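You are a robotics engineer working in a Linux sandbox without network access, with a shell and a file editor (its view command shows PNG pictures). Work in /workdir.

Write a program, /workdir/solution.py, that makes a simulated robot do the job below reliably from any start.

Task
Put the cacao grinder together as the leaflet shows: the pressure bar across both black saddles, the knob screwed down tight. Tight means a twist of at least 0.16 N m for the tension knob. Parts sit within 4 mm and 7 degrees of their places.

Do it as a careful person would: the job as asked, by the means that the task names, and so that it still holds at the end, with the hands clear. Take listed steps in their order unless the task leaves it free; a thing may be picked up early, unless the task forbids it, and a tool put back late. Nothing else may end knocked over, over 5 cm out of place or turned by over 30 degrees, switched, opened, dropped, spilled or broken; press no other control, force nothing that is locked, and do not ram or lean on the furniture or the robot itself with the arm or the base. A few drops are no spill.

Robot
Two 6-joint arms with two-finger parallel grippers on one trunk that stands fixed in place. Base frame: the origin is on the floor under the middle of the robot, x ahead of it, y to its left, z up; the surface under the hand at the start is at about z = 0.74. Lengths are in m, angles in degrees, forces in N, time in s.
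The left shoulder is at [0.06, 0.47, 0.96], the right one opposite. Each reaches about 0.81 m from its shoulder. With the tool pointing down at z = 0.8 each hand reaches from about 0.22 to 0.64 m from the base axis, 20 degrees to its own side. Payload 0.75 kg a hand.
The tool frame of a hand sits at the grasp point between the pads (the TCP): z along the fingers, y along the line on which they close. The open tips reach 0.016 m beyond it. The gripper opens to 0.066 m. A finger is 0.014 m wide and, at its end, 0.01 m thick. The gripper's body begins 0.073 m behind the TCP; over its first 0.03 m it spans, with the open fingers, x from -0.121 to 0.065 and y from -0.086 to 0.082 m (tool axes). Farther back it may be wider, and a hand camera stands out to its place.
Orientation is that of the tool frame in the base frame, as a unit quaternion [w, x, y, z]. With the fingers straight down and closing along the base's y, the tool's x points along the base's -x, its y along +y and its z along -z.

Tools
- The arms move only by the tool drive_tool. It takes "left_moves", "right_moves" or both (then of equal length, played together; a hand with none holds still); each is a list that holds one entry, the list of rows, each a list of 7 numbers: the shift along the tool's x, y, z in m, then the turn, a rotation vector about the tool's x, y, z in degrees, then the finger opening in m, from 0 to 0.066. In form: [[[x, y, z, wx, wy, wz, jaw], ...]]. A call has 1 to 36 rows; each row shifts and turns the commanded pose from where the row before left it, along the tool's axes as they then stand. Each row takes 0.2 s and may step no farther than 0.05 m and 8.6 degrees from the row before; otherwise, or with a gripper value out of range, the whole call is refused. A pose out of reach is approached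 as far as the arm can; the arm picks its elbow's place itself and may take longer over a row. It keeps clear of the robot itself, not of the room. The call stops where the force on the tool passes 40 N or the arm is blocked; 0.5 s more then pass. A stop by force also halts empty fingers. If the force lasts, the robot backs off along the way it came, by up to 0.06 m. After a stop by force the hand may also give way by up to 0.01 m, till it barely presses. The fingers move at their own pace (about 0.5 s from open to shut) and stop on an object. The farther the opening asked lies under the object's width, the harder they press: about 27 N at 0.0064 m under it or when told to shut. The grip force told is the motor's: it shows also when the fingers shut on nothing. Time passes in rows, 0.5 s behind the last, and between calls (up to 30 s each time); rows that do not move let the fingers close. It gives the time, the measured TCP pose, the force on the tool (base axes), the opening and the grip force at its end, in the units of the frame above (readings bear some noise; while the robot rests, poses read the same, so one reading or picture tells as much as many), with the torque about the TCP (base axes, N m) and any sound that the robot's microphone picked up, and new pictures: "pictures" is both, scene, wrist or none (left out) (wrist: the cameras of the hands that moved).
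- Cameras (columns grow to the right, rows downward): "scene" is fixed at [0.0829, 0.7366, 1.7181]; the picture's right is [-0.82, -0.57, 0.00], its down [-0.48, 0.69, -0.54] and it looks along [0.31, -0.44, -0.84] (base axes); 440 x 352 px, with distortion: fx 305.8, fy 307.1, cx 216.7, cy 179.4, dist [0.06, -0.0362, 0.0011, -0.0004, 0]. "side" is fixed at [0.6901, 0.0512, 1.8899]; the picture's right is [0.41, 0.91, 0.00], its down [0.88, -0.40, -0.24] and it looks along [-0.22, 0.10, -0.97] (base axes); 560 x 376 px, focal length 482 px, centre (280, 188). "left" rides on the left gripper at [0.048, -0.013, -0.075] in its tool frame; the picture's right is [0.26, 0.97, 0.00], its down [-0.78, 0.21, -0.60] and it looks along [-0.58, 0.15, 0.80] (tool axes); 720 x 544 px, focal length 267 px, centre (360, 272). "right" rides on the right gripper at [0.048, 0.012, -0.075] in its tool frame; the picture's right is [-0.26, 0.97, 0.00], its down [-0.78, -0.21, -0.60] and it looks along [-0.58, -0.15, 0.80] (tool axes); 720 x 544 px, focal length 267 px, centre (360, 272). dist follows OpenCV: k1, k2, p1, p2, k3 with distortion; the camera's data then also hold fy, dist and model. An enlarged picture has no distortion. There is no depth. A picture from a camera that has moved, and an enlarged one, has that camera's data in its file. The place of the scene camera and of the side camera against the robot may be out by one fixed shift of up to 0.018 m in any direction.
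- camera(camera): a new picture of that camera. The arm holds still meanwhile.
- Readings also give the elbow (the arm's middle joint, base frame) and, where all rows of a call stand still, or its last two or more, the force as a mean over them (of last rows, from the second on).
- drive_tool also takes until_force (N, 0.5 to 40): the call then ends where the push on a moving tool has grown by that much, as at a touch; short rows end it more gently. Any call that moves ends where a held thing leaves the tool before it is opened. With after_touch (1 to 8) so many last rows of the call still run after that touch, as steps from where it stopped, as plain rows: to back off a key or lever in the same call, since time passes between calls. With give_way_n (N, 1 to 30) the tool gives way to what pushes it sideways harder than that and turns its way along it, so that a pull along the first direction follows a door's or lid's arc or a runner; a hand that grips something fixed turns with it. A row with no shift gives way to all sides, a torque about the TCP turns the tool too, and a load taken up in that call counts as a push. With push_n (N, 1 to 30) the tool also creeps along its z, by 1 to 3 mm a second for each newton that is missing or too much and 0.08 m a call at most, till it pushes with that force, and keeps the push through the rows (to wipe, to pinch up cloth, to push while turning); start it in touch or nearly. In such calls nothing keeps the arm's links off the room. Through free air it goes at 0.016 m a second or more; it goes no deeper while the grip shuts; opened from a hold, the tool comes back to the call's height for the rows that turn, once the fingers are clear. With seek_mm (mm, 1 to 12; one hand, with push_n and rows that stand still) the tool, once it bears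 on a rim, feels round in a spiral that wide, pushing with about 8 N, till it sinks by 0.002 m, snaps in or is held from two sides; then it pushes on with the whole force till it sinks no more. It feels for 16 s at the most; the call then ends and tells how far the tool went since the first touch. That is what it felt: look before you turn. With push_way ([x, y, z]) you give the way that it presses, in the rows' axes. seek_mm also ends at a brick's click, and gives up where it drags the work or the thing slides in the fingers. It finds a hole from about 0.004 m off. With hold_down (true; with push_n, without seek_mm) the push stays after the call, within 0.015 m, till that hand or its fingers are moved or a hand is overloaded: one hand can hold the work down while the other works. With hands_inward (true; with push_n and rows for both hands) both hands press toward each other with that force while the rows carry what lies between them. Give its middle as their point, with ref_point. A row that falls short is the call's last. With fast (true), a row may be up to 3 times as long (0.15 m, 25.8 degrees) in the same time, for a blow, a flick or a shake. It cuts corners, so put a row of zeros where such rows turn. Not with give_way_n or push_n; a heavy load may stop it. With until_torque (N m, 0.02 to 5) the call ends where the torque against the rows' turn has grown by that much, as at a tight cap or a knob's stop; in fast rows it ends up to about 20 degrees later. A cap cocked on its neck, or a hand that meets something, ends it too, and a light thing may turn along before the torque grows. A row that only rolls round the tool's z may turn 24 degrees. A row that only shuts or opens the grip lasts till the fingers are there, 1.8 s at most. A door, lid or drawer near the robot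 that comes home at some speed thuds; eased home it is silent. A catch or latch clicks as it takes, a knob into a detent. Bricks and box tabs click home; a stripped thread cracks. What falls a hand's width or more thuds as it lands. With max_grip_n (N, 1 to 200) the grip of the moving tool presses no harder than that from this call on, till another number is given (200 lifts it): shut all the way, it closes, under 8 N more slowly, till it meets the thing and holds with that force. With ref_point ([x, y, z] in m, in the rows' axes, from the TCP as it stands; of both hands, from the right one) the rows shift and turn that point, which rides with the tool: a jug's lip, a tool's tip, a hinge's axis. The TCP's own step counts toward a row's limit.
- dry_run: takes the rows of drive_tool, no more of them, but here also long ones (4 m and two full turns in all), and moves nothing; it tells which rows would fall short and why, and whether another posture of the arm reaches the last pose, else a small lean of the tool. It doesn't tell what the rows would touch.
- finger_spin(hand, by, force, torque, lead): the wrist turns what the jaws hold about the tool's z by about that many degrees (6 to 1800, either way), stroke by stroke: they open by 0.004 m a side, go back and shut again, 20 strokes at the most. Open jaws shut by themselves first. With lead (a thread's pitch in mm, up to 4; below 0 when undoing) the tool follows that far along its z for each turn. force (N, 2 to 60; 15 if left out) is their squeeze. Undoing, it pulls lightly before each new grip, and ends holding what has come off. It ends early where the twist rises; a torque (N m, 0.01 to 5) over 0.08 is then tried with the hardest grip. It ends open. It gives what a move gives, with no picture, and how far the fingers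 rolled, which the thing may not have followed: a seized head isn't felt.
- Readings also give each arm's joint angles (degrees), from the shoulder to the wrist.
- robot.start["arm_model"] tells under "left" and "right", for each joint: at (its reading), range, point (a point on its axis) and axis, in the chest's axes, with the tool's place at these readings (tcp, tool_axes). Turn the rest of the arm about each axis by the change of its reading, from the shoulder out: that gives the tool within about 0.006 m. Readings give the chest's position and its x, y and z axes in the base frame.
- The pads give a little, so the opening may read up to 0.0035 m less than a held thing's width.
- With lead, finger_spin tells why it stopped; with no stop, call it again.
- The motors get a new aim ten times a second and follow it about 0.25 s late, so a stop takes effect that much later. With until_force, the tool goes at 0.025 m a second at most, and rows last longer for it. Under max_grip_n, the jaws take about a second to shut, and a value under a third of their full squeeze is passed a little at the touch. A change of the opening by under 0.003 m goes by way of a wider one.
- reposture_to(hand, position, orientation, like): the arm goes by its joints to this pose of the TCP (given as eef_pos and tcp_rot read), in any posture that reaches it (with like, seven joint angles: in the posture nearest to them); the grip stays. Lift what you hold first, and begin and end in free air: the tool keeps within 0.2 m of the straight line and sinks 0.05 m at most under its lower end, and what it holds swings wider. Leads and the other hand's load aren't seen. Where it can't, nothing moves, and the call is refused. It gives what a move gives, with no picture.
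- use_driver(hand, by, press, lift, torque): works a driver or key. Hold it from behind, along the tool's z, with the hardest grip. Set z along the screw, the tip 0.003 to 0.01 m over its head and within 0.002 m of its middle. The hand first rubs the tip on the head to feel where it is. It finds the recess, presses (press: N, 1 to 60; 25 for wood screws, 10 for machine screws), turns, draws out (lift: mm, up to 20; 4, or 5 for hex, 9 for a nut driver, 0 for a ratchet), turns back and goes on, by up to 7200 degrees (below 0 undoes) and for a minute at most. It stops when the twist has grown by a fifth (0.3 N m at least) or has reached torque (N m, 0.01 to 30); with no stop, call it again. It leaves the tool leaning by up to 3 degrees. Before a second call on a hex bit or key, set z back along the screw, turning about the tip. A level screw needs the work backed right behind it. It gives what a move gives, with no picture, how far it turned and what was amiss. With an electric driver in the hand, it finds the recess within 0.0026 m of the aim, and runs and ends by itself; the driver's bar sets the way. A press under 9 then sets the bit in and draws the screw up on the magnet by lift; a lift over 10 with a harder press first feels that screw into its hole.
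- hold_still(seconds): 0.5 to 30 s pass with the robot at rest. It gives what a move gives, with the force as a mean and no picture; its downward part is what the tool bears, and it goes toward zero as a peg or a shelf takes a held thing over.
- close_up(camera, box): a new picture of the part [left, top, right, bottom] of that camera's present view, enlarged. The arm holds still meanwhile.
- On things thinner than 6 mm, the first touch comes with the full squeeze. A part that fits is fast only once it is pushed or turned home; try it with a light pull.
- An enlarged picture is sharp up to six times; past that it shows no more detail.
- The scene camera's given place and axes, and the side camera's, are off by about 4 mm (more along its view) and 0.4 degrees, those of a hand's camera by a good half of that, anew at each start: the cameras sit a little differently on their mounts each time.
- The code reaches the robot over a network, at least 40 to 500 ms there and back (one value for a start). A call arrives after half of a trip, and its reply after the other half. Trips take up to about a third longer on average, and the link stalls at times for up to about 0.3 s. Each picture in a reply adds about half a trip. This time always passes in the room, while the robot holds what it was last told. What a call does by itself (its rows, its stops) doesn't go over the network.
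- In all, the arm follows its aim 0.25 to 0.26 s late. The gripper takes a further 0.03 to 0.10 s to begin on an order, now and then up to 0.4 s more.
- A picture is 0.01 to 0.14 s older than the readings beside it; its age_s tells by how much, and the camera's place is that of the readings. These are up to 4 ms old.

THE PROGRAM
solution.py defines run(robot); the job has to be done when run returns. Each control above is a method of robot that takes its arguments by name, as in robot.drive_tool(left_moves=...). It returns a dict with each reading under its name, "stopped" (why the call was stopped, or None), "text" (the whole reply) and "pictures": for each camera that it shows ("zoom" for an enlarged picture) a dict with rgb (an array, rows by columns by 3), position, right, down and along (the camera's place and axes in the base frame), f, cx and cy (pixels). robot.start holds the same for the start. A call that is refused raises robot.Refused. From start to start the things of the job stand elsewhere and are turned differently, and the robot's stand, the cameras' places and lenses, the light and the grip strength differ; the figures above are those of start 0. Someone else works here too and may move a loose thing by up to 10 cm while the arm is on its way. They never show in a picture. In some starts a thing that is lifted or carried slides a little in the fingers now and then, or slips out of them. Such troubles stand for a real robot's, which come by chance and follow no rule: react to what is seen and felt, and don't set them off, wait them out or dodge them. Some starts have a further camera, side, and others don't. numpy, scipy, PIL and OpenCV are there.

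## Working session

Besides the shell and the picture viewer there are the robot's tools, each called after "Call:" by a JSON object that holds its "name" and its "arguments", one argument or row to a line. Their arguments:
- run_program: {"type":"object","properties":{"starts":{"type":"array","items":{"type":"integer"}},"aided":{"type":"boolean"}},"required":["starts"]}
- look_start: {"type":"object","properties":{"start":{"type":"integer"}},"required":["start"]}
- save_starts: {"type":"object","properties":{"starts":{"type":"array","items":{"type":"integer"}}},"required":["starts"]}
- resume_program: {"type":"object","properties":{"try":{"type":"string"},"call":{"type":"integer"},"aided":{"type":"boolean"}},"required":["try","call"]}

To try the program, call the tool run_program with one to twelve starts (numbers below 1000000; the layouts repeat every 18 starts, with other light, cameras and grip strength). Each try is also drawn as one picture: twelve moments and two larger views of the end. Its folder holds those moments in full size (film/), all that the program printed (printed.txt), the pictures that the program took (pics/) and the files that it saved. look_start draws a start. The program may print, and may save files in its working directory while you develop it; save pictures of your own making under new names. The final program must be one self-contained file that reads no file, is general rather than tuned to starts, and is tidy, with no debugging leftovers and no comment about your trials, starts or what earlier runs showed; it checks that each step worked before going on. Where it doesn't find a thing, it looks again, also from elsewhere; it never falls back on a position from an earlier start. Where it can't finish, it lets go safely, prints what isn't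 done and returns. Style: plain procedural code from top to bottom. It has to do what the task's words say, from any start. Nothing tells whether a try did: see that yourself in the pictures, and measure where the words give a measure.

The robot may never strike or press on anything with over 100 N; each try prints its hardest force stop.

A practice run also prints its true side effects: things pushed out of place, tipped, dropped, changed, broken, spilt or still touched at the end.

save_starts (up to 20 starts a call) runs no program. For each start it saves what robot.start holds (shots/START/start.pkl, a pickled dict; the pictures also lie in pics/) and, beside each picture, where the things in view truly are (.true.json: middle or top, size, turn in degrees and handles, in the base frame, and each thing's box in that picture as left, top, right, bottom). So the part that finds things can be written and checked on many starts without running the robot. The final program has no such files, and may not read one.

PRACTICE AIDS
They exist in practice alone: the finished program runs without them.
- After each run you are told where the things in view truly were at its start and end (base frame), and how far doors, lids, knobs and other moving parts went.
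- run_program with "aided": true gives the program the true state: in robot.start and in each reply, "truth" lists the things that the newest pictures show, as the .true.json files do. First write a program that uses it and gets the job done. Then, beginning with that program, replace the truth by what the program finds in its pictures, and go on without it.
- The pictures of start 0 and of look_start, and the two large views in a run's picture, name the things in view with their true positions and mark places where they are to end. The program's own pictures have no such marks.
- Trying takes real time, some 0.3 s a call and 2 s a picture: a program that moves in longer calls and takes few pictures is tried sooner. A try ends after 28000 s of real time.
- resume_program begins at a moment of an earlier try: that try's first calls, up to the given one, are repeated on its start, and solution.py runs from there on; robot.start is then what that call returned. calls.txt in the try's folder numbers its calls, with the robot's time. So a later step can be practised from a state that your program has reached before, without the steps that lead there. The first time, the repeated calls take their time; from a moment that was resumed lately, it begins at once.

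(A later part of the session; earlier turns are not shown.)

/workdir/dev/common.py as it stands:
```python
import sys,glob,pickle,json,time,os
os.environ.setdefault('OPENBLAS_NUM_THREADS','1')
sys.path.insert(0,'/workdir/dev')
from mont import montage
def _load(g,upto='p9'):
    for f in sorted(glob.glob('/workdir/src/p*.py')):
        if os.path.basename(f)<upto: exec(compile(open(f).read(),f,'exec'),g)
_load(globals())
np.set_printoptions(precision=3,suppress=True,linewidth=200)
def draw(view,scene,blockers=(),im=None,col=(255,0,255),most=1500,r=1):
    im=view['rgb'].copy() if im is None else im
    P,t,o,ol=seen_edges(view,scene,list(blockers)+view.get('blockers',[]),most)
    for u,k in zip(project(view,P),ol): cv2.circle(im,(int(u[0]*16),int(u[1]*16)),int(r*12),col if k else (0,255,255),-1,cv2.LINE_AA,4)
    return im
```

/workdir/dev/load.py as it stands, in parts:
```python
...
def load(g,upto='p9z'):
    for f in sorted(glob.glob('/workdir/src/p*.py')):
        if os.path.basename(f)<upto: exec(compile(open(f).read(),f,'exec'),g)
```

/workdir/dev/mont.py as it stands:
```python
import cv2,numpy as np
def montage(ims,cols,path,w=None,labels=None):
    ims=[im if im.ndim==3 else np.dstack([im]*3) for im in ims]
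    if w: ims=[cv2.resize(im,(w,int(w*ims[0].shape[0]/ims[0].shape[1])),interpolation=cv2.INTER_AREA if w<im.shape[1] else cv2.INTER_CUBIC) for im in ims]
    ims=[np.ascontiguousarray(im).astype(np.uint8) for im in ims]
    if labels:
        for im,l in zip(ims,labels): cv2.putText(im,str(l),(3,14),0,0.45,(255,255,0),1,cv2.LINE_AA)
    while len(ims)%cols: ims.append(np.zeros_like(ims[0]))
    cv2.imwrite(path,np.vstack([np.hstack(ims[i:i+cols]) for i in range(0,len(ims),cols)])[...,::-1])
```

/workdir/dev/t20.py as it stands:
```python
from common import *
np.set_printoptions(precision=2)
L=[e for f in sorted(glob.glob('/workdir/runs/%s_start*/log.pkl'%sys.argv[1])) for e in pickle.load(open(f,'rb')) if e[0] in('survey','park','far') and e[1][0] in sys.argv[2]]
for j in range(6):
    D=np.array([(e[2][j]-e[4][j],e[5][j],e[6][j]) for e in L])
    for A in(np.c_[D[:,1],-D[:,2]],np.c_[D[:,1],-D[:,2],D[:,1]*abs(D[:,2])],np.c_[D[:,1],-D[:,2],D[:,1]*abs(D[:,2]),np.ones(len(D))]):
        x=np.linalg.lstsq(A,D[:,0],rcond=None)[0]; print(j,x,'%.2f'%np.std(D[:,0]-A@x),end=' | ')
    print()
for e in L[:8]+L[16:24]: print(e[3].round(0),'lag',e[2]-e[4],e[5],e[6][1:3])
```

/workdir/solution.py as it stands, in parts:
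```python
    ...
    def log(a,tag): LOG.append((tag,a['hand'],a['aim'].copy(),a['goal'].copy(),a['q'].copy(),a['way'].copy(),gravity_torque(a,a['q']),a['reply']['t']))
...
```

Call:
{"name": "run_program", "arguments": {
  "starts": [2,4,6,8,9,11,12,13,14,15,16,17],
  "aided": true
}}

```text
start 2: the program ran to its end; ended at 188 s after 153 calls; force stops 0; side effects: none; picture: runs/009_start2/film.png
truly, at the start (base frame, m): grinder base middle [0.515, 0.215, 0.858], turned -90.0 degrees; grinder drum middle [0.577, 0.451, 0.79], turned 99.0 degrees; thrust ring middle [0.413, 0.427, 0.758], turned 177.0 degrees; runner cradle middle [0.551, 0.0, 0.783], turned -90.0 degrees; stone runner middle [0.367, 0.607, 0.78], turned -154.0 degrees; runner saddle middle [0.301, 0.027, 0.766], turned 177.0 degrees; drum scraper middle [0.44, -0.189, 0.759], turned -129.0 degrees; spring seat middle [0.399, 0.378, 0.758], turned 81.0 degrees; stone runner middle [0.318, 0.418, 0.78], turned -22.0 degrees; runner saddle middle [0.632, -0.209, 0.766], turned 146.0 degrees; drum scraper middle [0.466, -0.107, 0.759], turned -36.0 degrees; spring seat middle [0.384, 0.245, 0.758], turned 42.0 degrees; pressure bar middle [0.36, -0.074, 0.759], turned -115.0 degrees; pressure spring middle [0.442, 0.482, 0.764], turned 35.0 degrees; tension knob middle [0.395, 0.033, 0.766], turned -110.0 degrees; scraper holder middle [0.561, -0.145, 0.774], turned -90.0 degrees
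truly, at the end (base frame, m): grinder base middle [0.515, 0.215, 0.858], turned -90.0 degrees; grinder drum middle [0.577, 0.451, 0.79], turned 99.0 degrees; thrust ring middle [0.413, 0.427, 0.758], turned 177.0 degrees; runner cradle middle [0.551, 0.0, 0.783], turned -90.0 degrees; stone runner middle [0.367, 0.607, 0.78], turned -154.0 degrees; runner saddle middle [0.301, 0.027, 0.766], turned 177.0 degrees; drum scraper middle [0.44, -0.189, 0.759], turned -129.0 degrees; spring seat middle [0.399, 0.378, 0.758], turned 81.0 degrees; stone runner middle [0.318, 0.418, 0.78], turned -22.0 degrees; runner saddle middle [0.632, -0.209, 0.766], turned 146.0 degrees; drum scraper middle [0.466, -0.107, 0.759], turned -36.0 degrees; spring seat middle [0.384, 0.245, 0.758], turned 42.0 degrees; pressure bar middle [0.36, -0.074, 0.759], turned -115.0 degrees; pressure spring middle [0.442, 0.482, 0.764], turned 35.0 degrees; tension knob middle [0.395, 0.033, 0.766], turned -110.0 degrees; grinder leaflet middle [0.824, 0.233, 0.873], turned -87.0 degrees

start 4: the program ran to its end; ended at 219 s after 162 calls; force stops 0; side effects: none; picture: runs/009_start4/film.png
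truly, at the start (base frame, m): grinder base middle [0.51, 0.234, 0.858], turned -90.0 degrees; grinder drum middle [0.588, 0.492, 0.79], turned 82.0 degrees; thrust ring middle [0.354, 0.41, 0.758], turned 140.0 degrees; runner cradle middle [0.546, 0.019, 0.783], turned -90.0 degrees; stone runner middle [0.313, 0.63, 0.78], turned -13.0 degrees; runner saddle middle [0.416, 0.043, 0.773], turned -90.0 degrees; drum scraper middle [0.364, 0.036, 0.759], turned 46.0 degrees; spring seat middle [0.291, 0.483, 0.758], turned 113.0 degrees; stone runner middle [0.399, 0.632, 0.78], turned -84.0 degrees; runner saddle middle [0.621, -0.138, 0.773], turned 79.0 degrees; drum scraper middle [0.491, -0.135, 0.759], turned 179.0 degrees; spring seat middle [0.331, 0.301, 0.758], turned -114.0 degrees; pressure bar middle [0.366, -0.071, 0.759], turned -127.0 degrees; pressure spring middle [0.301, 0.542, 0.764], turned 137.0 degrees; tension knob middle [0.298, 0.188, 0.766], turned -77.0 degrees; scraper holder middle [0.556, -0.126, 0.774], turned -90.0 degrees
truly, at the end (base frame, m): grinder base middle [0.51, 0.234, 0.858], turned -90.0 degrees; grinder drum middle [0.588, 0.492, 0.79], turned 82.0 degrees; thrust ring middle [0.354, 0.41, 0.758], turned 140.0 degrees; runner cradle middle [0.546, 0.019, 0.783], turned -90.0 degrees; stone runner middle [0.313, 0.63, 0.78], turned -13.0 degrees; runner saddle middle [0.416, 0.043, 0.773], turned -90.0 degrees; drum scraper middle [0.364, 0.036, 0.759], turned 46.0 degrees; spring seat middle [0.291, 0.483, 0.758], turned 113.0 degrees; stone runner middle [0.399, 0.632, 0.78], turned -84.0 degrees; runner saddle middle [0.621, -0.138, 0.773], turned 79.0 degrees; drum scraper middle [0.491, -0.135, 0.759], turned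 179.0 degrees; spring seat middle [0.331, 0.301, 0.758], turned -114.0 degrees; pressure bar middle [0.366, -0.071, 0.759], turned -127.0 degrees; pressure spring middle [0.301, 0.542, 0.764], turned 137.0 degrees; tension knob middle [0.298, 0.188, 0.766], turned -77.0 degrees; green cutting board middle [0.471, 0.234, 0.747], turned -90.0 degrees

start 6: the program ran to its end; ended at 248 s after 154 calls; force stops 0; side effects: none; picture: runs/009_start6/film.png
truly, at the start (base frame, m): grinder base middle [0.511, 0.293, 0.858], turned -89.0 degrees; grinder drum middle [0.527, 0.528, 0.79], turned -89.0 degrees; thrust ring middle [0.429, 0.082, 0.758], turned -163.0 degrees; runner cradle middle [0.55, 0.079, 0.783], turned -89.0 degrees; stone runner middle [0.385, 0.696, 0.78], turned 129.0 degrees; runner saddle middle [0.39, -0.106, 0.773], turned 12.0 degrees; drum scraper middle [0.68, -0.115, 0.75], turned -23.0 degrees; spring seat middle [0.292, 0.326, 0.758], turned 85.0 degrees; stone runner middle [0.364, 0.479, 0.78], turned 27.0 degrees; runner saddle middle [0.422, 0.016, 0.773], turned -89.0 degrees; drum scraper middle [0.315, 0.035, 0.759], turned 14.0 degrees; spring seat middle [0.454, -0.084, 0.758], turned -84.0 degrees; pressure bar middle [0.362, 0.02, 0.759], turned -89.0 degrees; pressure spring middle [0.353, 0.189, 0.764], turned 125.0 degrees; tension knob middle [0.345, 0.139, 0.766], turned 152.0 degrees; green cutting board middle [0.471, 0.292, 0.747], turned -89.0 degrees
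truly, at the end (base frame, m): grinder base middle [0.511, 0.293, 0.858], turned -89.0 degrees; grinder drum middle [0.527, 0.528, 0.79], turned -89.0 degrees; thrust ring middle [0.429, 0.082, 0.758], turned -163.0 degrees; runner cradle middle [0.55, 0.079, 0.783], turned -89.0 degrees; stone runner middle [0.385, 0.696, 0.78], turned 129.0 degrees; runner saddle middle [0.39, -0.106, 0.773], turned 12.0 degrees; drum scraper middle [0.68, -0.115, 0.75], turned -23.0 degrees; spring seat middle [0.292, 0.326, 0.758], turned 85.0 degrees; stone runner middle [0.364, 0.479, 0.78], turned 27.0 degrees; runner saddle middle [0.422, 0.016, 0.773], turned -89.0 degrees; drum scraper middle [0.315, 0.035, 0.759], turned 14.0 degrees; spring seat middle [0.454, -0.084, 0.758], turned -84.0 degrees; pressure bar middle [0.362, 0.02, 0.759], turned -89.0 degrees; pressure spring middle [0.353, 0.189, 0.764], turned 125.0 degrees; tension knob middle [0.345, 0.139, 0.766], turned 152.0 degrees; grinder leaflet middle [0.803, 0.21, 0.873], turned -93.0 degrees

start 8: the program ran to its end; ended at 178 s after 161 calls; force stops 0; side effects: none; picture: runs/009_start8/film.png
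truly, at the start (base frame, m): grinder base middle [0.515, 0.321, 0.858], turned -92.0 degrees; grinder drum middle [0.57, 0.638, 0.79], turned -96.0 degrees; thrust ring middle [0.583, 0.493, 0.758], turned 163.0 degrees; runner cradle middle [0.543, 0.105, 0.783], turned -92.0 degrees; stone runner middle [0.323, 0.633, 0.78], turned -76.0 degrees; runner saddle middle [0.286, 0.002, 0.773], turned 96.0 degrees; drum scraper middle [0.384, -0.028, 0.759], turned 102.0 degrees; spring seat middle [0.309, 0.379, 0.758], turned 39.0 degrees; stone runner middle [0.415, 0.737, 0.78], turned -97.0 degrees; runner saddle middle [0.467, -0.168, 0.759], turned 167.0 degrees; drum scraper middle [0.62, -0.062, 0.759], turned -163.0 degrees; spring seat middle [0.311, 0.496, 0.758], turned 58.0 degrees; pressure bar middle [0.352, 0.082, 0.759], turned 112.0 degrees; pressure spring middle [0.372, 0.296, 0.764], turned -19.0 degrees; tension knob middle [0.327, 0.203, 0.766], turned -126.0 degrees; scraper holder middle [0.549, -0.04, 0.774], turned -92.0 degrees
truly, at the end (base frame, m): grinder base middle [0.515, 0.321, 0.858], turned -92.0 degrees; grinder drum middle [0.57, 0.638, 0.79], turned -96.0 degrees; thrust ring middle [0.583, 0.493, 0.758], turned 163.0 degrees; runner cradle middle [0.543, 0.105, 0.783], turned -92.0 degrees; stone runner middle [0.323, 0.633, 0.78], turned -76.0 degrees; runner saddle middle [0.286, 0.002, 0.773], turned 96.0 degrees; drum scraper middle [0.384, -0.028, 0.759], turned 102.0 degrees; spring seat middle [0.309, 0.379, 0.758], turned 39.0 degrees; stone runner middle [0.415, 0.737, 0.78], turned -97.0 degrees; runner saddle middle [0.467, -0.168, 0.759], turned 167.0 degrees; drum scraper middle [0.62, -0.062, 0.759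], turned -163.0 degrees; spring seat middle [0.311, 0.496, 0.758], turned 58.0 degrees; pressure bar middle [0.352, 0.082, 0.759], turned 112.0 degrees; pressure spring middle [0.372, 0.296, 0.764], turned -19.0 degrees; tension knob middle [0.327, 0.203, 0.766], turned -126.0 degrees; grinder leaflet middle [0.829, 0.295, 0.873], turned -102.0 degrees

start 9: the program ran to its end; ended at 178 s after 150 calls; force stops 0; side effects: none; picture: runs/009_start9/film.png
truly, at the start (base frame, m): grinder base middle [0.519, 0.179, 0.858], turned -90.0 degrees; grinder drum middle [0.57, 0.393, 0.79], turned 91.0 degrees; thrust ring middle [0.334, 0.276, 0.758], turned 126.0 degrees; runner cradle middle [0.554, -0.036, 0.783], turned -90.0 degrees; stone runner middle [0.348, 0.577, 0.78], turned -62.0 degrees; runner saddle middle [0.543, -0.273, 0.759], turned -178.0 degrees; drum scraper middle [0.418, -0.103, 0.759], turned 30.0 degrees; spring seat middle [0.35, 0.343, 0.758], turned 78.0 degrees; stone runner middle [0.317, 0.414, 0.78], turned 106.0 degrees; runner saddle middle [0.472, -0.156, 0.773], turned -90.0 degrees; drum scraper middle [0.624, -0.256, 0.754], turned 134.0 degrees; spring seat middle [0.307, 0.031, 0.758], turned 141.0 degrees; pressure bar middle [0.353, -0.08, 0.759], turned -108.0 degrees; pressure spring middle [0.421, 0.461, 0.764], turned -123.0 degrees; tension knob middle [0.43, -0.011, 0.766], turned -165.0 degrees; green cutting board middle [0.479, 0.179, 0.747], turned -90.0 degrees
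truly, at the end (base frame, m): grinder base middle [0.519, 0.179, 0.858], turned -90.0 degrees; grinder drum middle [0.57, 0.393, 0.79], turned 91.0 degrees; thrust ring middle [0.334, 0.276, 0.758], turned 126.0 degrees; runner cradle middle [0.554, -0.036, 0.783], turned -90.0 degrees; stone runner middle [0.348, 0.577, 0.78], turned -62.0 degrees; runner saddle middle [0.543, -0.273, 0.759], turned -178.0 degrees; drum scraper middle [0.418, -0.103, 0.759], turned 30.0 degrees; spring seat middle [0.35, 0.343, 0.758], turned 78.0 degrees; stone runner middle [0.317, 0.414, 0.78], turned 106.0 degrees; runner saddle middle [0.472, -0.156, 0.773], turned -90.0 degrees; drum scraper middle [0.624, -0.256, 0.754], turned 134.0 degrees; spring seat middle [0.307, 0.031, 0.758], turned 141.0 degrees; pressure bar middle [0.353, -0.08, 0.759], turned -108.0 degrees; pressure spring middle [0.421, 0.461, 0.764], turned -123.0 degrees; tension knob middle [0.43, -0.011, 0.766], turned -165.0 degrees; grinder leaflet middle [0.824, 0.174, 0.873], turned -94.0 degrees

start 11: the program ran to its end; ended at 190 s after 161 calls; force stops 0; side effects: none; picture: runs/009_start11/film.png
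truly, at the start (base frame, m): grinder base middle [0.469, 0.088, 0.858], turned -90.0 degrees; grinder drum middle [0.513, 0.416, 0.79], turned -104.0 degrees; thrust ring middle [0.505, 0.24, 0.758], turned 92.0 degrees; runner cradle middle [0.506, -0.127, 0.783], turned -90.0 degrees; stone runner middle [0.341, 0.483, 0.78], turned 24.0 degrees; runner saddle middle [0.411, -0.304, 0.773], turned -146.0 degrees; drum scraper middle [0.591, -0.284, 0.759], turned -31.0 degrees; spring seat middle [0.386, 0.259, 0.758], turned -150.0 degrees; stone runner middle [0.32, 0.197, 0.78], turned 74.0 degrees; runner saddle middle [0.374, -0.051, 0.773], turned -22.0 degrees; drum scraper middle [0.333, -0.295, 0.759], turned -1.0 degrees; spring seat middle [0.263, -0.104, 0.758], turned -135.0 degrees; pressure bar middle [0.316, -0.183, 0.759], turned -90.0 degrees; pressure spring middle [0.603, 0.143, 0.764], turned -118.0 degrees; tension knob middle [0.284, -0.014, 0.766], turned 13.0 degrees; green cutting board middle [0.429, 0.088, 0.747], turned -90.0 degrees
truly, at the end (base frame, m): grinder base middle [0.469, 0.088, 0.858], turned -90.0 degrees; grinder drum middle [0.513, 0.416, 0.79], turned -104.0 degrees; thrust ring middle [0.505, 0.24, 0.758], turned 92.0 degrees; runner cradle middle [0.506, -0.127, 0.783], turned -90.0 degrees; stone runner middle [0.341, 0.483, 0.78], turned 24.0 degrees; runner saddle middle [0.411, -0.304, 0.773], turned -146.0 degrees; drum scraper middle [0.591, -0.284, 0.759], turned -31.0 degrees; spring seat middle [0.386, 0.259, 0.758], turned -150.0 degrees; stone runner middle [0.32, 0.197, 0.78], turned 74.0 degrees; runner saddle middle [0.374, -0.051, 0.773], turned -22.0 degrees; drum scraper middle [0.333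, -0.295, 0.759], turned -1.0 degrees; spring seat middle [0.263, -0.104, 0.758], turned -135.0 degrees; pressure bar middle [0.316, -0.183, 0.759], turned -90.0 degrees; pressure spring middle [0.603, 0.143, 0.764], turned -118.0 degrees; tension knob middle [0.284, -0.014, 0.766], turned 13.0 degrees; grinder leaflet middle [0.791, 0.055, 0.873], turned -89.0 degrees

start 12: the program ran to its end; ended at 253 s after 150 calls; force stops 0; side effects: none; picture: runs/009_start12/film.png
truly, at the start (base frame, m): grinder base middle [0.511, 0.306, 0.858], turned -91.0 degrees; grinder drum middle [0.598, 0.547, 0.79], turned 2.0 degrees; thrust ring middle [0.36, 0.3, 0.758], turned 151.0 degrees; runner cradle middle [0.543, 0.107, 0.783], turned 94.0 degrees; stone runner middle [0.324, 0.471, 0.78], turned -136.0 degrees; runner saddle middle [0.344, 0.192, 0.773], turned 40.0 degrees; drum scraper middle [0.3, 0.047, 0.759], turned 176.0 degrees; spring seat middle [0.393, 0.492, 0.758], turned 139.0 degrees; stone runner middle [0.401, 0.696, 0.78], turned -154.0 degrees; runner saddle middle [0.411, 0.033, 0.773], turned -91.0 degrees; drum scraper middle [0.566, -0.163, 0.745], turned -37.0 degrees; spring seat middle [0.395, 0.116, 0.758], turned 1.0 degrees; pressure bar middle [0.351, 0.039, 0.759], turned -91.0 degrees; pressure spring middle [0.322, 0.715, 0.764], turned 88.0 degrees; tension knob middle [0.419, -0.067, 0.766], turned -27.0 degrees; scraper holder middle [0.549, -0.055, 0.774], turned -91.0 degrees
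truly, at the end (base frame, m): grinder base middle [0.511, 0.306, 0.858], turned -91.0 degrees; grinder drum middle [0.598, 0.547, 0.79], turned 2.0 degrees; thrust ring middle [0.36, 0.3, 0.758], turned 151.0 degrees; runner cradle middle [0.543, 0.107, 0.783], turned 94.0 degrees; stone runner middle [0.324, 0.471, 0.78], turned -136.0 degrees; runner saddle middle [0.344, 0.192, 0.773], turned 40.0 degrees; drum scraper middle [0.3, 0.047, 0.759], turned 176.0 degrees; spring seat middle [0.393, 0.492, 0.758], turned 139.0 degrees; stone runner middle [0.401, 0.696, 0.78], turned -154.0 degrees; runner saddle middle [0.411, 0.033, 0.773], turned -91.0 degrees; drum scraper middle [0.566, -0.163, 0.745], turned -37.0 degrees; spring seat middle [0.395, 0.116, 0.758], turned 1.0 degrees; pressure bar middle [0.351, 0.039, 0.759], turned -91.0 degrees; pressure spring middle [0.322, 0.715, 0.764], turned 88.0 degrees; tension knob middle [0.419, -0.067, 0.766], turned -27.0 degrees; grinder leaflet middle [0.83, 0.296, 0.873], turned -89.0 degrees

start 13: the program ran to its end; ended at 187 s after 161 calls; force stops 0; side effects: none; picture: runs/009_start13/film.png
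truly, at the start (base frame, m): grinder base middle [0.467, 0.265, 0.858], turned -90.0 degrees; grinder drum middle [0.451, 0.489, 0.79], turned 175.0 degrees; thrust ring middle [0.315, 0.441, 0.758], turned 176.0 degrees; runner cradle middle [0.479, 0.033, 0.783], turned -177.0 degrees; stone runner middle [0.301, 0.671, 0.78], turned 49.0 degrees; runner saddle middle [0.361, 0.099, 0.773], turned -46.0 degrees; drum scraper middle [0.519, -0.162, 0.757], turned -64.0 degrees; spring seat middle [0.288, 0.167, 0.758], turned 176.0 degrees; stone runner middle [0.393, 0.667, 0.78], turned 39.0 degrees; runner saddle middle [0.395, -0.093, 0.773], turned -6.0 degrees; drum scraper middle [0.569, -0.177, 0.779], turned 150.0 degrees; spring seat middle [0.299, 0.215, 0.758], turned -159.0 degrees; pressure bar middle [0.316, -0.084, 0.759], turned -78.0 degrees; pressure spring middle [0.288, 0.091, 0.764], turned 125.0 degrees; tension knob middle [0.604, 0.192, 0.766], turned -9.0 degrees; green cutting board middle [0.427, 0.265, 0.747], turned -90.0 degrees
truly, at the end (base frame, m): grinder base middle [0.467, 0.265, 0.858], turned -90.0 degrees; grinder drum middle [0.451, 0.489, 0.79], turned 175.0 degrees; thrust ring middle [0.315, 0.441, 0.758], turned 176.0 degrees; runner cradle middle [0.479, 0.033, 0.783], turned -177.0 degrees; stone runner middle [0.301, 0.671, 0.78], turned 49.0 degrees; runner saddle middle [0.361, 0.099, 0.773], turned -46.0 degrees; drum scraper middle [0.519, -0.162, 0.757], turned -64.0 degrees; spring seat middle [0.288, 0.167, 0.758], turned 176.0 degrees; stone runner middle [0.393, 0.667, 0.78], turned 39.0 degrees; runner saddle middle [0.395, -0.093, 0.773], turned -6.0 degrees; drum scraper middle [0.569, -0.177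, 0.779], turned 150.0 degrees; spring seat middle [0.299, 0.215, 0.758], turned -159.0 degrees; pressure bar middle [0.316, -0.084, 0.759], turned -78.0 degrees; pressure spring middle [0.288, 0.091, 0.764], turned 125.0 degrees; tension knob middle [0.604, 0.192, 0.766], turned -9.0 degrees; grinder leaflet middle [0.798, 0.182, 0.873], turned -94.0 degrees

start 14: the program ran to its end; ended at 222 s after 158 calls; force stops 0; side effects: none; picture: runs/009_start14/film.png
truly, at the start (base frame, m): grinder base middle [0.561, 0.264, 0.858], turned -91.0 degrees; grinder drum middle [0.602, 0.58, 0.79], turned 101.0 degrees; thrust ring middle [0.721, 0.3, 0.744], turned 124.0 degrees; runner cradle middle [0.594, 0.048, 0.783], turned -91.0 degrees; stone runner middle [0.412, 0.606, 0.784], turned -91.0 degrees; runner saddle middle [0.522, -0.072, 0.773], turned 99.0 degrees; drum scraper middle [0.647, -0.146, 0.759], turned -81.0 degrees; spring seat middle [0.438, 0.413, 0.758], turned 95.0 degrees; stone runner middle [0.371, 0.465, 0.78], turned -163.0 degrees; runner saddle middle [0.569, -0.181, 0.766], turned 94.0 degrees; drum scraper middle [0.653, -0.059, 0.759], turned 53.0 degrees; spring seat middle [0.374, 0.202, 0.758], turned -122.0 degrees; pressure bar middle [0.394, -0.037, 0.759], turned -66.0 degrees; pressure spring middle [0.567, 0.396, 0.764], turned -69.0 degrees; tension knob middle [0.405, 0.131, 0.766], turned -91.0 degrees; green cutting board middle [0.522, 0.264, 0.747], turned -91.0 degrees
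truly, at the end (base frame, m): grinder base middle [0.561, 0.264, 0.858], turned -91.0 degrees; grinder drum middle [0.602, 0.58, 0.79], turned 101.0 degrees; thrust ring middle [0.721, 0.3, 0.744], turned 124.0 degrees; runner cradle middle [0.594, 0.048, 0.783], turned -91.0 degrees; stone runner middle [0.412, 0.606, 0.784], turned -91.0 degrees; runner saddle middle [0.522, -0.072, 0.773], turned 99.0 degrees; drum scraper middle [0.647, -0.146, 0.759], turned -81.0 degrees; spring seat middle [0.438, 0.413, 0.758], turned 95.0 degrees; stone runner middle [0.371, 0.465, 0.78], turned -163.0 degrees; runner saddle middle [0.569, -0.181, 0.766], turned 94.0 degrees; drum scraper middle [0.653, -0.059, 0.759], turned 53.0 degrees; spring seat middle [0.374, 0.202, 0.758], turned -122.0 degrees; pressure bar middle [0.394, -0.037, 0.759], turned -66.0 degrees; pressure spring middle [0.567, 0.396, 0.764], turned -69.0 degrees; tension knob middle [0.405, 0.131, 0.766], turned -91.0 degrees; green cutting board middle [0.522, 0.264, 0.747], turned -91.0 degrees

start 15: the program ran to its end; ended at 243 s after 169 calls; force stops 0; side effects: none; picture: runs/009_start15/film.png
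truly, at the start (base frame, m): grinder base middle [0.512, 0.21, 0.858], turned -90.0 degrees; grinder drum middle [0.541, 0.488, 0.79], turned 115.0 degrees; thrust ring middle [0.318, 0.177, 0.758], turned 160.0 degrees; runner cradle middle [0.57, -0.019, 0.783], turned -101.0 degrees; stone runner middle [0.343, 0.323, 0.78], turned 125.0 degrees; runner saddle middle [0.675, 0.154, 0.759], turned 96.0 degrees; drum scraper middle [0.617, -0.179, 0.759], turned -25.0 degrees; spring seat middle [0.3, 0.123, 0.758], turned -79.0 degrees; stone runner middle [0.326, 0.408, 0.78], turned 89.0 degrees; runner saddle middle [0.452, -0.164, 0.773], turned 127.0 degrees; drum scraper middle [0.41, -0.08, 0.759], turned -177.0 degrees; spring seat middle [0.38, 0.16, 0.758], turned 40.0 degrees; pressure bar middle [0.358, -0.06, 0.759], turned -90.0 degrees; pressure spring middle [0.646, 0.292, 0.764], turned 73.0 degrees; tension knob middle [0.339, 0.053, 0.766], turned -78.0 degrees; green cutting board middle [0.473, 0.21, 0.747], turned -90.0 degrees
truly, at the end (base frame, m): grinder base middle [0.512, 0.21, 0.858], turned -90.0 degrees; grinder drum middle [0.541, 0.488, 0.79], turned 115.0 degrees; thrust ring middle [0.318, 0.177, 0.758], turned 160.0 degrees; runner cradle middle [0.57, -0.019, 0.783], turned -101.0 degrees; stone runner middle [0.343, 0.323, 0.78], turned 125.0 degrees; runner saddle middle [0.675, 0.154, 0.759], turned 96.0 degrees; drum scraper middle [0.617, -0.179, 0.759], turned -25.0 degrees; spring seat middle [0.3, 0.123, 0.758], turned -79.0 degrees; stone runner middle [0.326, 0.408, 0.78], turned 89.0 degrees; runner saddle middle [0.452, -0.164, 0.773], turned 127.0 degrees; drum scraper middle [0.41, -0.08, 0.759], turned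 -177.0 degrees; spring seat middle [0.38, 0.16, 0.758], turned 40.0 degrees; pressure bar middle [0.358, -0.06, 0.759], turned -90.0 degrees; pressure spring middle [0.646, 0.292, 0.764], turned 73.0 degrees; tension knob middle [0.339, 0.053, 0.766], turned -78.0 degrees; green cutting board middle [0.473, 0.21, 0.747], turned -90.0 degrees

start 16: the program ran to its end; ended at 163 s after 147 calls; force stops 0; side effects: none; picture: runs/009_start16/film.png
truly, at the start (base frame, m): grinder base middle [0.562, 0.26, 0.858], turned -90.0 degrees; grinder drum middle [0.594, 0.527, 0.79], turned -10.0 degrees; thrust ring middle [0.428, 0.432, 0.758], turned 1.0 degrees; runner cradle middle [0.598, 0.045, 0.783], turned -90.0 degrees; stone runner middle [0.42, 0.723, 0.765], turned -156.0 degrees; runner saddle middle [0.528, -0.107, 0.773], turned 1.0 degrees; drum scraper middle [0.413, -0.111, 0.759], turned -59.0 degrees; spring seat middle [0.382, 0.369, 0.758], turned -145.0 degrees; stone runner middle [0.36, 0.474, 0.78], turned 72.0 degrees; runner saddle middle [0.634, -0.178, 0.766], turned -85.0 degrees; drum scraper middle [0.714, 0.11, 0.779], turned 101.0 degrees; spring seat middle [0.432, 0.383, 0.758], turned -167.0 degrees; pressure bar middle [0.417, 0.003, 0.759], turned 167.0 degrees; pressure spring middle [0.364, 0.316, 0.764], turned -171.0 degrees; tension knob middle [0.354, 0.123, 0.766], turned 169.0 degrees
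truly, at the end (base frame, m): grinder base middle [0.562, 0.26, 0.858], turned -90.0 degrees; grinder drum middle [0.594, 0.527, 0.79], turned -10.0 degrees; thrust ring middle [0.428, 0.432, 0.758], turned 1.0 degrees; runner cradle middle [0.598, 0.045, 0.783], turned -90.0 degrees; stone runner middle [0.42, 0.723, 0.765], turned -156.0 degrees; runner saddle middle [0.528, -0.107, 0.773], turned 1.0 degrees; drum scraper middle [0.413, -0.111, 0.759], turned -59.0 degrees; spring seat middle [0.382, 0.369, 0.758], turned -145.0 degrees; stone runner middle [0.36, 0.474, 0.78], turned 72.0 degrees; runner saddle middle [0.634, -0.178, 0.766], turned -85.0 degrees; drum scraper middle [0.714, 0.11, 0.779], turned 101.0 degrees; spring seat middle [0.432, 0.383, 0.758], turned -167.0 degrees; pressure bar middle [0.417, 0.003, 0.759], turned 167.0 degrees; pressure spring middle [0.364, 0.316, 0.764], turned -171.0 degrees; tension knob middle [0.354, 0.123, 0.766], turned 169.0 degrees; green cutting board middle [0.523, 0.26, 0.747], turned -90.0 degrees

start 17: the program ran to its end; ended at 199 s after 151 calls; force stops 0; side effects: none; picture: runs/009_start17/film.png
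truly, at the start (base frame, m): grinder base middle [0.511, 0.16, 0.858], turned -90.0 degrees; grinder drum middle [0.557, 0.395, 0.79], turned -162.0 degrees; thrust ring middle [0.366, 0.174, 0.758], turned -54.0 degrees; runner cradle middle [0.581, -0.069, 0.783], turned -5.0 degrees; stone runner middle [0.386, 0.561, 0.78], turned -87.0 degrees; runner saddle middle [0.414, 0.012, 0.773], turned 101.0 degrees; drum scraper middle [0.594, -0.263, 0.779], turned -177.0 degrees; spring seat middle [0.297, 0.015, 0.758], turned -180.0 degrees; stone runner middle [0.356, 0.42, 0.784], turned -90.0 degrees; runner saddle middle [0.468, -0.088, 0.773], turned -101.0 degrees; drum scraper middle [0.336, -0.208, 0.764], turned -34.0 degrees; spring seat middle [0.37, 0.06, 0.758], turned -111.0 degrees; pressure bar middle [0.357, -0.11, 0.759], turned -90.0 degrees; pressure spring middle [0.334, 0.361, 0.764], turned -127.0 degrees; tension knob middle [0.465, -0.238, 0.766], turned -118.0 degrees; scraper holder middle [0.557, -0.199, 0.774], turned -90.0 degrees
truly, at the end (base frame, m): grinder base middle [0.511, 0.16, 0.858], turned -90.0 degrees; grinder drum middle [0.557, 0.395, 0.79], turned -162.0 degrees; thrust ring middle [0.366, 0.174, 0.758], turned -54.0 degrees; runner cradle middle [0.581, -0.069, 0.783], turned -5.0 degrees; stone runner middle [0.386, 0.561, 0.78], turned -87.0 degrees; runner saddle middle [0.414, 0.012, 0.773], turned 101.0 degrees; drum scraper middle [0.594, -0.263, 0.779], turned -177.0 degrees; spring seat middle [0.297, 0.015, 0.758], turned -180.0 degrees; stone runner middle [0.356, 0.42, 0.784], turned -90.0 degrees; runner saddle middle [0.468, -0.088, 0.773], turned -101.0 degrees; drum scraper middle [0.336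, -0.208, 0.764], turned -34.0 degrees; spring seat middle [0.37, 0.06, 0.758], turned -111.0 degrees; pressure bar middle [0.357, -0.11, 0.759], turned -90.0 degrees; pressure spring middle [0.334, 0.361, 0.764], turned -127.0 degrees; tension knob middle [0.465, -0.238, 0.766], turned -118.0 degrees; grinder leaflet middle [0.844, 0.151, 0.873], turned -90.0 degrees
```

```bash
cd /workdir
cat runs/009_start2/settle.txt runs/009_start9/settle.txt; cat > dev/t21.py <<'E'
from common import *
np.set_printoptions(precision=2)
L=[pickle.load(open(f,'rb')) for f in sorted(glob.glob('/workdir/runs/009_start*/log.pkl'))]
for e in L[0][19:49]:
    if e[0] in('far','rest'): print(e[0],round(e[3][2]),'q-goal',e[4]-e[3],e[5])
E
cd dev; python t21.py; python t20.py 009 lr | head -6; python - <<'E'
import json
for t in json.load(open('/workdir/shots/2/pics/000_side.true.json'))['things']+json.load(open('/workdir/shots/2/pics/000_left.true.json'))['things']:
    if 'leaf' in t['name'] or 'board' in t['name'] or 'rest' in t['name']: print(t)
E
```

```text
74 [ 0.3  0.8 -2.6] 2 [-0.1  0.1  0.7] 0.7 dip [0.1 0.7 0.3] 1.079
54 [ 0.5 -1.  -2.5] 5 [-0.4 -0.  -0.3] 0.5 dip [ 0.3 -0.2 -1. ] 1.087
42 [ 0.6  0.3 -3.2] 1 [-0.2  0.4 -0.9] 0.2 dip [ 0.7 -1.4 -2.6] 1.122
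31 [-0.9  0.3 -3.5] 4 [-0.   0.1 -0. ] 0.5 dip [-0.8 -0.3 -4. ] 1.084
26 [-0.5 -0.  -4.4] 4 [-0.  -0.3  0.5] 0.8 dip [ 0.2 -0.5 -1.3] 1.108
76 [-0.   1.4 -2.7] 6 [-0.  -0.5  0. ] 0.7 dip [ 0.1 -0.3 -0.8] 1.109
54 [ 1.   2.1 -2.2] 6 [-0.8  0.3 -0.2] 0.5 dip [-0.1  0.3 -0.7] 1.08
43 [ 1.2  0.8 -3.2] 6 [-0.   0.2  0.7] 1.1 dip [-0.5 -0.4 -1.9] 1.124
33 [-0.2 -0.6 -2.2] 3 [-0.3  0.   0.9] 0.3 dip [-0.7 -0.1 -0.3] 1.106
27 [-0.4 -0.7 -1.9] 6 [-0.9  0.3  0. ] 0.5 dip [ 0.2 -0.5 -1.2] 1.092
76 [ 0.4  0.5 -1.3] 3 [ 0.1  0.2 -1. ] 0.4 dip [0.  0.1 0.1] 1.084
56 [ 0.  -0.  -2.6] 2 [-0.2  0.3 -1.2] 0.2 dip [-0.4 -0.8 -1.6] 1.071
40 [ 0.6 -0.3 -2.1] 6 [-0.4  0.6  1.8] 0.7 dip [ 0.3 -0.6 -1.7] 1.116
34 [ 0.6 -1.1 -2.1] 3 [ 0.  -0.4  0.7] 0.3 dip [ 0.1 -0.1 -2.5] 1.068
28 [ 1.9  0.5 -2.1] 5 [ 0.  -0.2  0.3] 0.4 dip [ 0.3 -0.4 -0.6] 1.082
74 [ 0.2 -0.8 -1.8] 4 [-0.1 -0.5  0.5] 0.2 dip [-0.1 -0.2 -0.4] 1.056
56 [ 0.4 -1.2 -1.7] 6 [-0.1  0.6 -1.3] 0.6 dip [ 0.4 -0.  -1. ] 1.088
41 [ 1. -0. -3.] 6 [-0.7 -0.9 -0.9] 0.4 dip [ 0.2 -0.  -0.7] 1.109
33 [ 0.8  0.2 -3.2] 2 [-0.1  0.2  0.7] 0.3 dip [ 0.5 -0.5 -3. ] 1.097
27 [ 0.9 -0.4 -2. ] 3 [-0.4  0.1  0.5] 0.1 dip [ 0.5 -0.5  1.4] 1.108
far 74 q-goal [-0.24 -0.16  0.89  0.04 -0.52 -0.08] [ 1.  1. -1. -1. -1. -1.]
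rest 74 q-goal [-0.21  0.04  0.64  0.04 -0.65 -0.43] [ 1.  1. -1. -1. -1. -1.]
rest 74 q-goal [-0.2   0.06  0.56  0.07 -0.67 -0.48] [ 1.  1. -1. -1. -1. -1.]
far 55 q-goal [-0.01 -0.07  0.22  0.17 -0.25  0.3 ] [-1.  1.  1.  1. -1.  1.]
rest 55 q-goal [-0.03 -0.    0.39  0.18 -0.44  0.29] [-1.  1.  1.  1. -1.  1.]
rest 55 q-goal [-0.05  0.03  0.41  0.18 -0.44  0.34] [-1.  1.  1.  1. -1.  1.]
far 39 q-goal [-0.1   0.36 -0.63 -0.04  0.49 -0.05] [-1.  1. -1. -1.  1.  1.]
rest 39 q-goal [-0.13  0.47 -0.89 -0.09  0.64 -0.03] [-1.  1. -1. -1.  1.  1.]
rest 39 q-goal [-0.14  0.48 -0.91 -0.09  0.63 -0.04] [-1.  1. -1. -1.  1.  1.]
far 34 q-goal [-0.11  0.08  0.95  0.34 -0.25 -0.32] [-1.  1.  1.  1.  1. -1.]
rest 34 q-goal [-0.17  0.44  0.67  0.44  0.23 -0.4 ] [-1.  1.  1.  1.  1. -1.]
rest 34 q-goal [-0.18  0.5   0.56  0.44  0.25 -0.41] [-1.  1.  1.  1.  1. -1.]
far 26 q-goal [-0.1   0.31 -0.22  0.18  0.26 -0.1 ] [-1.  1. -1.  1.  1. -1.]
rest 26 q-goal [-0.11  0.34 -0.31  0.19  0.37 -0.22] [-1.  1. -1.  1.  1. -1.]
rest 26 q-goal [-0.12  0.32 -0.32  0.19  0.35 -0.22] [-1.  1. -1.  1.  1. -1.]
0 [0.21 0.  ] 0.14 | 0 [0.21 0.   0.  ] 0.14 | 0 [0.21 0.   0.   0.02] 0.14 | 
1 [1.15 0.19] 0.41 | 1 [0.56 0.2  0.1 ] 0.38 | 1 [ 0.54  0.19  0.1  -0.09] 0.38 | 
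2 [0.52 0.13] 0.72 | 2 [ 0.92  0.13 -0.11] 0.72 | 2 [ 0.78  0.39 -0.07  0.97] 0.72 | 
3 [0.16 0.92] 0.19 | 3 [0.12 0.41 0.85] 0.19 | 3 [ 0.12  0.36  0.9  -0.01] 0.19 | 
4 [0.32 0.41] 0.41 | 4 [0.32 0.41 0.  ] 0.41 | 4 [ 0.33  0.22 -0.04 -0.05] 0.40 | 
5 [ 0.31 -1.81] 0.22 | 5 [ 0.25 -0.74  5.24] 0.22 | 5 [ 0.23 -0.46  6.    0.02] 0.22 | 
```

```bash
cd /workdir; ls -la src dev; wc -l src/*.py
```

```text
dev:
total 128
drwxr-xr-x 3 agent agent 4096 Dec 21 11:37 .
drwxr-xr-x 8 agent agent 4096 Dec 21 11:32 ..
drwxr-xr-x 2 agent agent 4096 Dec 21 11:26 __pycache__
-rw-r--r-- 1 agent agent 4001 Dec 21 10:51 base0.py
-rw-r--r-- 1 agent agent  729 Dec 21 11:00 common.py
-rw-r--r-- 1 agent agent 2104 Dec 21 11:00 dims.py
-rw-r--r-- 1 agent agent  171 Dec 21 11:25 load.py
-rw-r--r-- 1 agent agent 1773 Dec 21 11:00 m_cradle.py
-rw-r--r-- 1 agent agent 4314 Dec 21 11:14 m_rest.py
-rw-r--r-- 1 agent agent  631 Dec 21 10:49 mont.py
-rw-r--r-- 1 agent agent  504 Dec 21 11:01 t1.py
-rw-r--r-- 1 agent agent  158 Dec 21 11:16 t10.py
-rw-r--r-- 1 agent agent 1630 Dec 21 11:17 t11.py
-rw-r--r-- 1 agent agent  810 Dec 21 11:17 t12.py
-rw-r--r-- 1 agent agent 1465 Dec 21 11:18 t13.py
-rw-r--r-- 1 agent agent  364 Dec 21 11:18 t14.py
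-rw-r--r-- 1 agent agent 1901 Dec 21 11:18 t15.py
-rw-r--r-- 1 agent agent 2909 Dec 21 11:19 t16.py
-rw-r--r-- 1 agent agent 1449 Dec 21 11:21 t17.py
-rw-r--r-- 1 agent agent 1248 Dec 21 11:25 t18.py
-rw-r--r-- 1 agent agent 1017 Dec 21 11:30 t19.py
-rw-r--r-- 1 agent agent 2339 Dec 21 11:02 t2.py
-rw-r--r-- 1 agent agent  634 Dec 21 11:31 t20.py
-rw-r--r-- 1 agent agent  250 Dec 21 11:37 t21.py
-rw-r--r-- 1 agent agent  853 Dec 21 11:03 t3.py
-rw-r--r-- 1 agent agent 1063 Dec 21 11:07 t4.py
-rw-r--r-- 1 agent agent  383 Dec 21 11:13 t5.py
-rw-r--r-- 1 agent agent  571 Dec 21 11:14 t6.py
-rw-r--r-- 1 agent agent  186 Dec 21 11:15 t7.py
-rw-r--r-- 1 agent agent  760 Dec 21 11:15 t8.py
-rw-r--r-- 1 agent agent 1223 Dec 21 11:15 t9.py

src:
total 48
drwxr-xr-x 2 agent agent  4096 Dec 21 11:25 .
drwxr-xr-x 8 agent agent  4096 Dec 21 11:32 ..
-rw-r--r-- 1 agent agent  1486 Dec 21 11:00 p0_head.py
-rw-r--r-- 1 agent agent  7151 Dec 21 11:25 p1_shape.py
-rw-r--r-- 1 agent agent  3525 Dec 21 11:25 p2_parts.py
-rw-r--r-- 1 agent agent 10318 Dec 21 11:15 p3_fit.py
-rw-r--r-- 1 agent agent  8991 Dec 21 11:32 p4_arm.py
   61 src/p0_head.py
  138 src/p1_shape.py
   61 src/p2_parts.py
  191 src/p3_fit.py
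  180 src/p4_arm.py
  631 total
```

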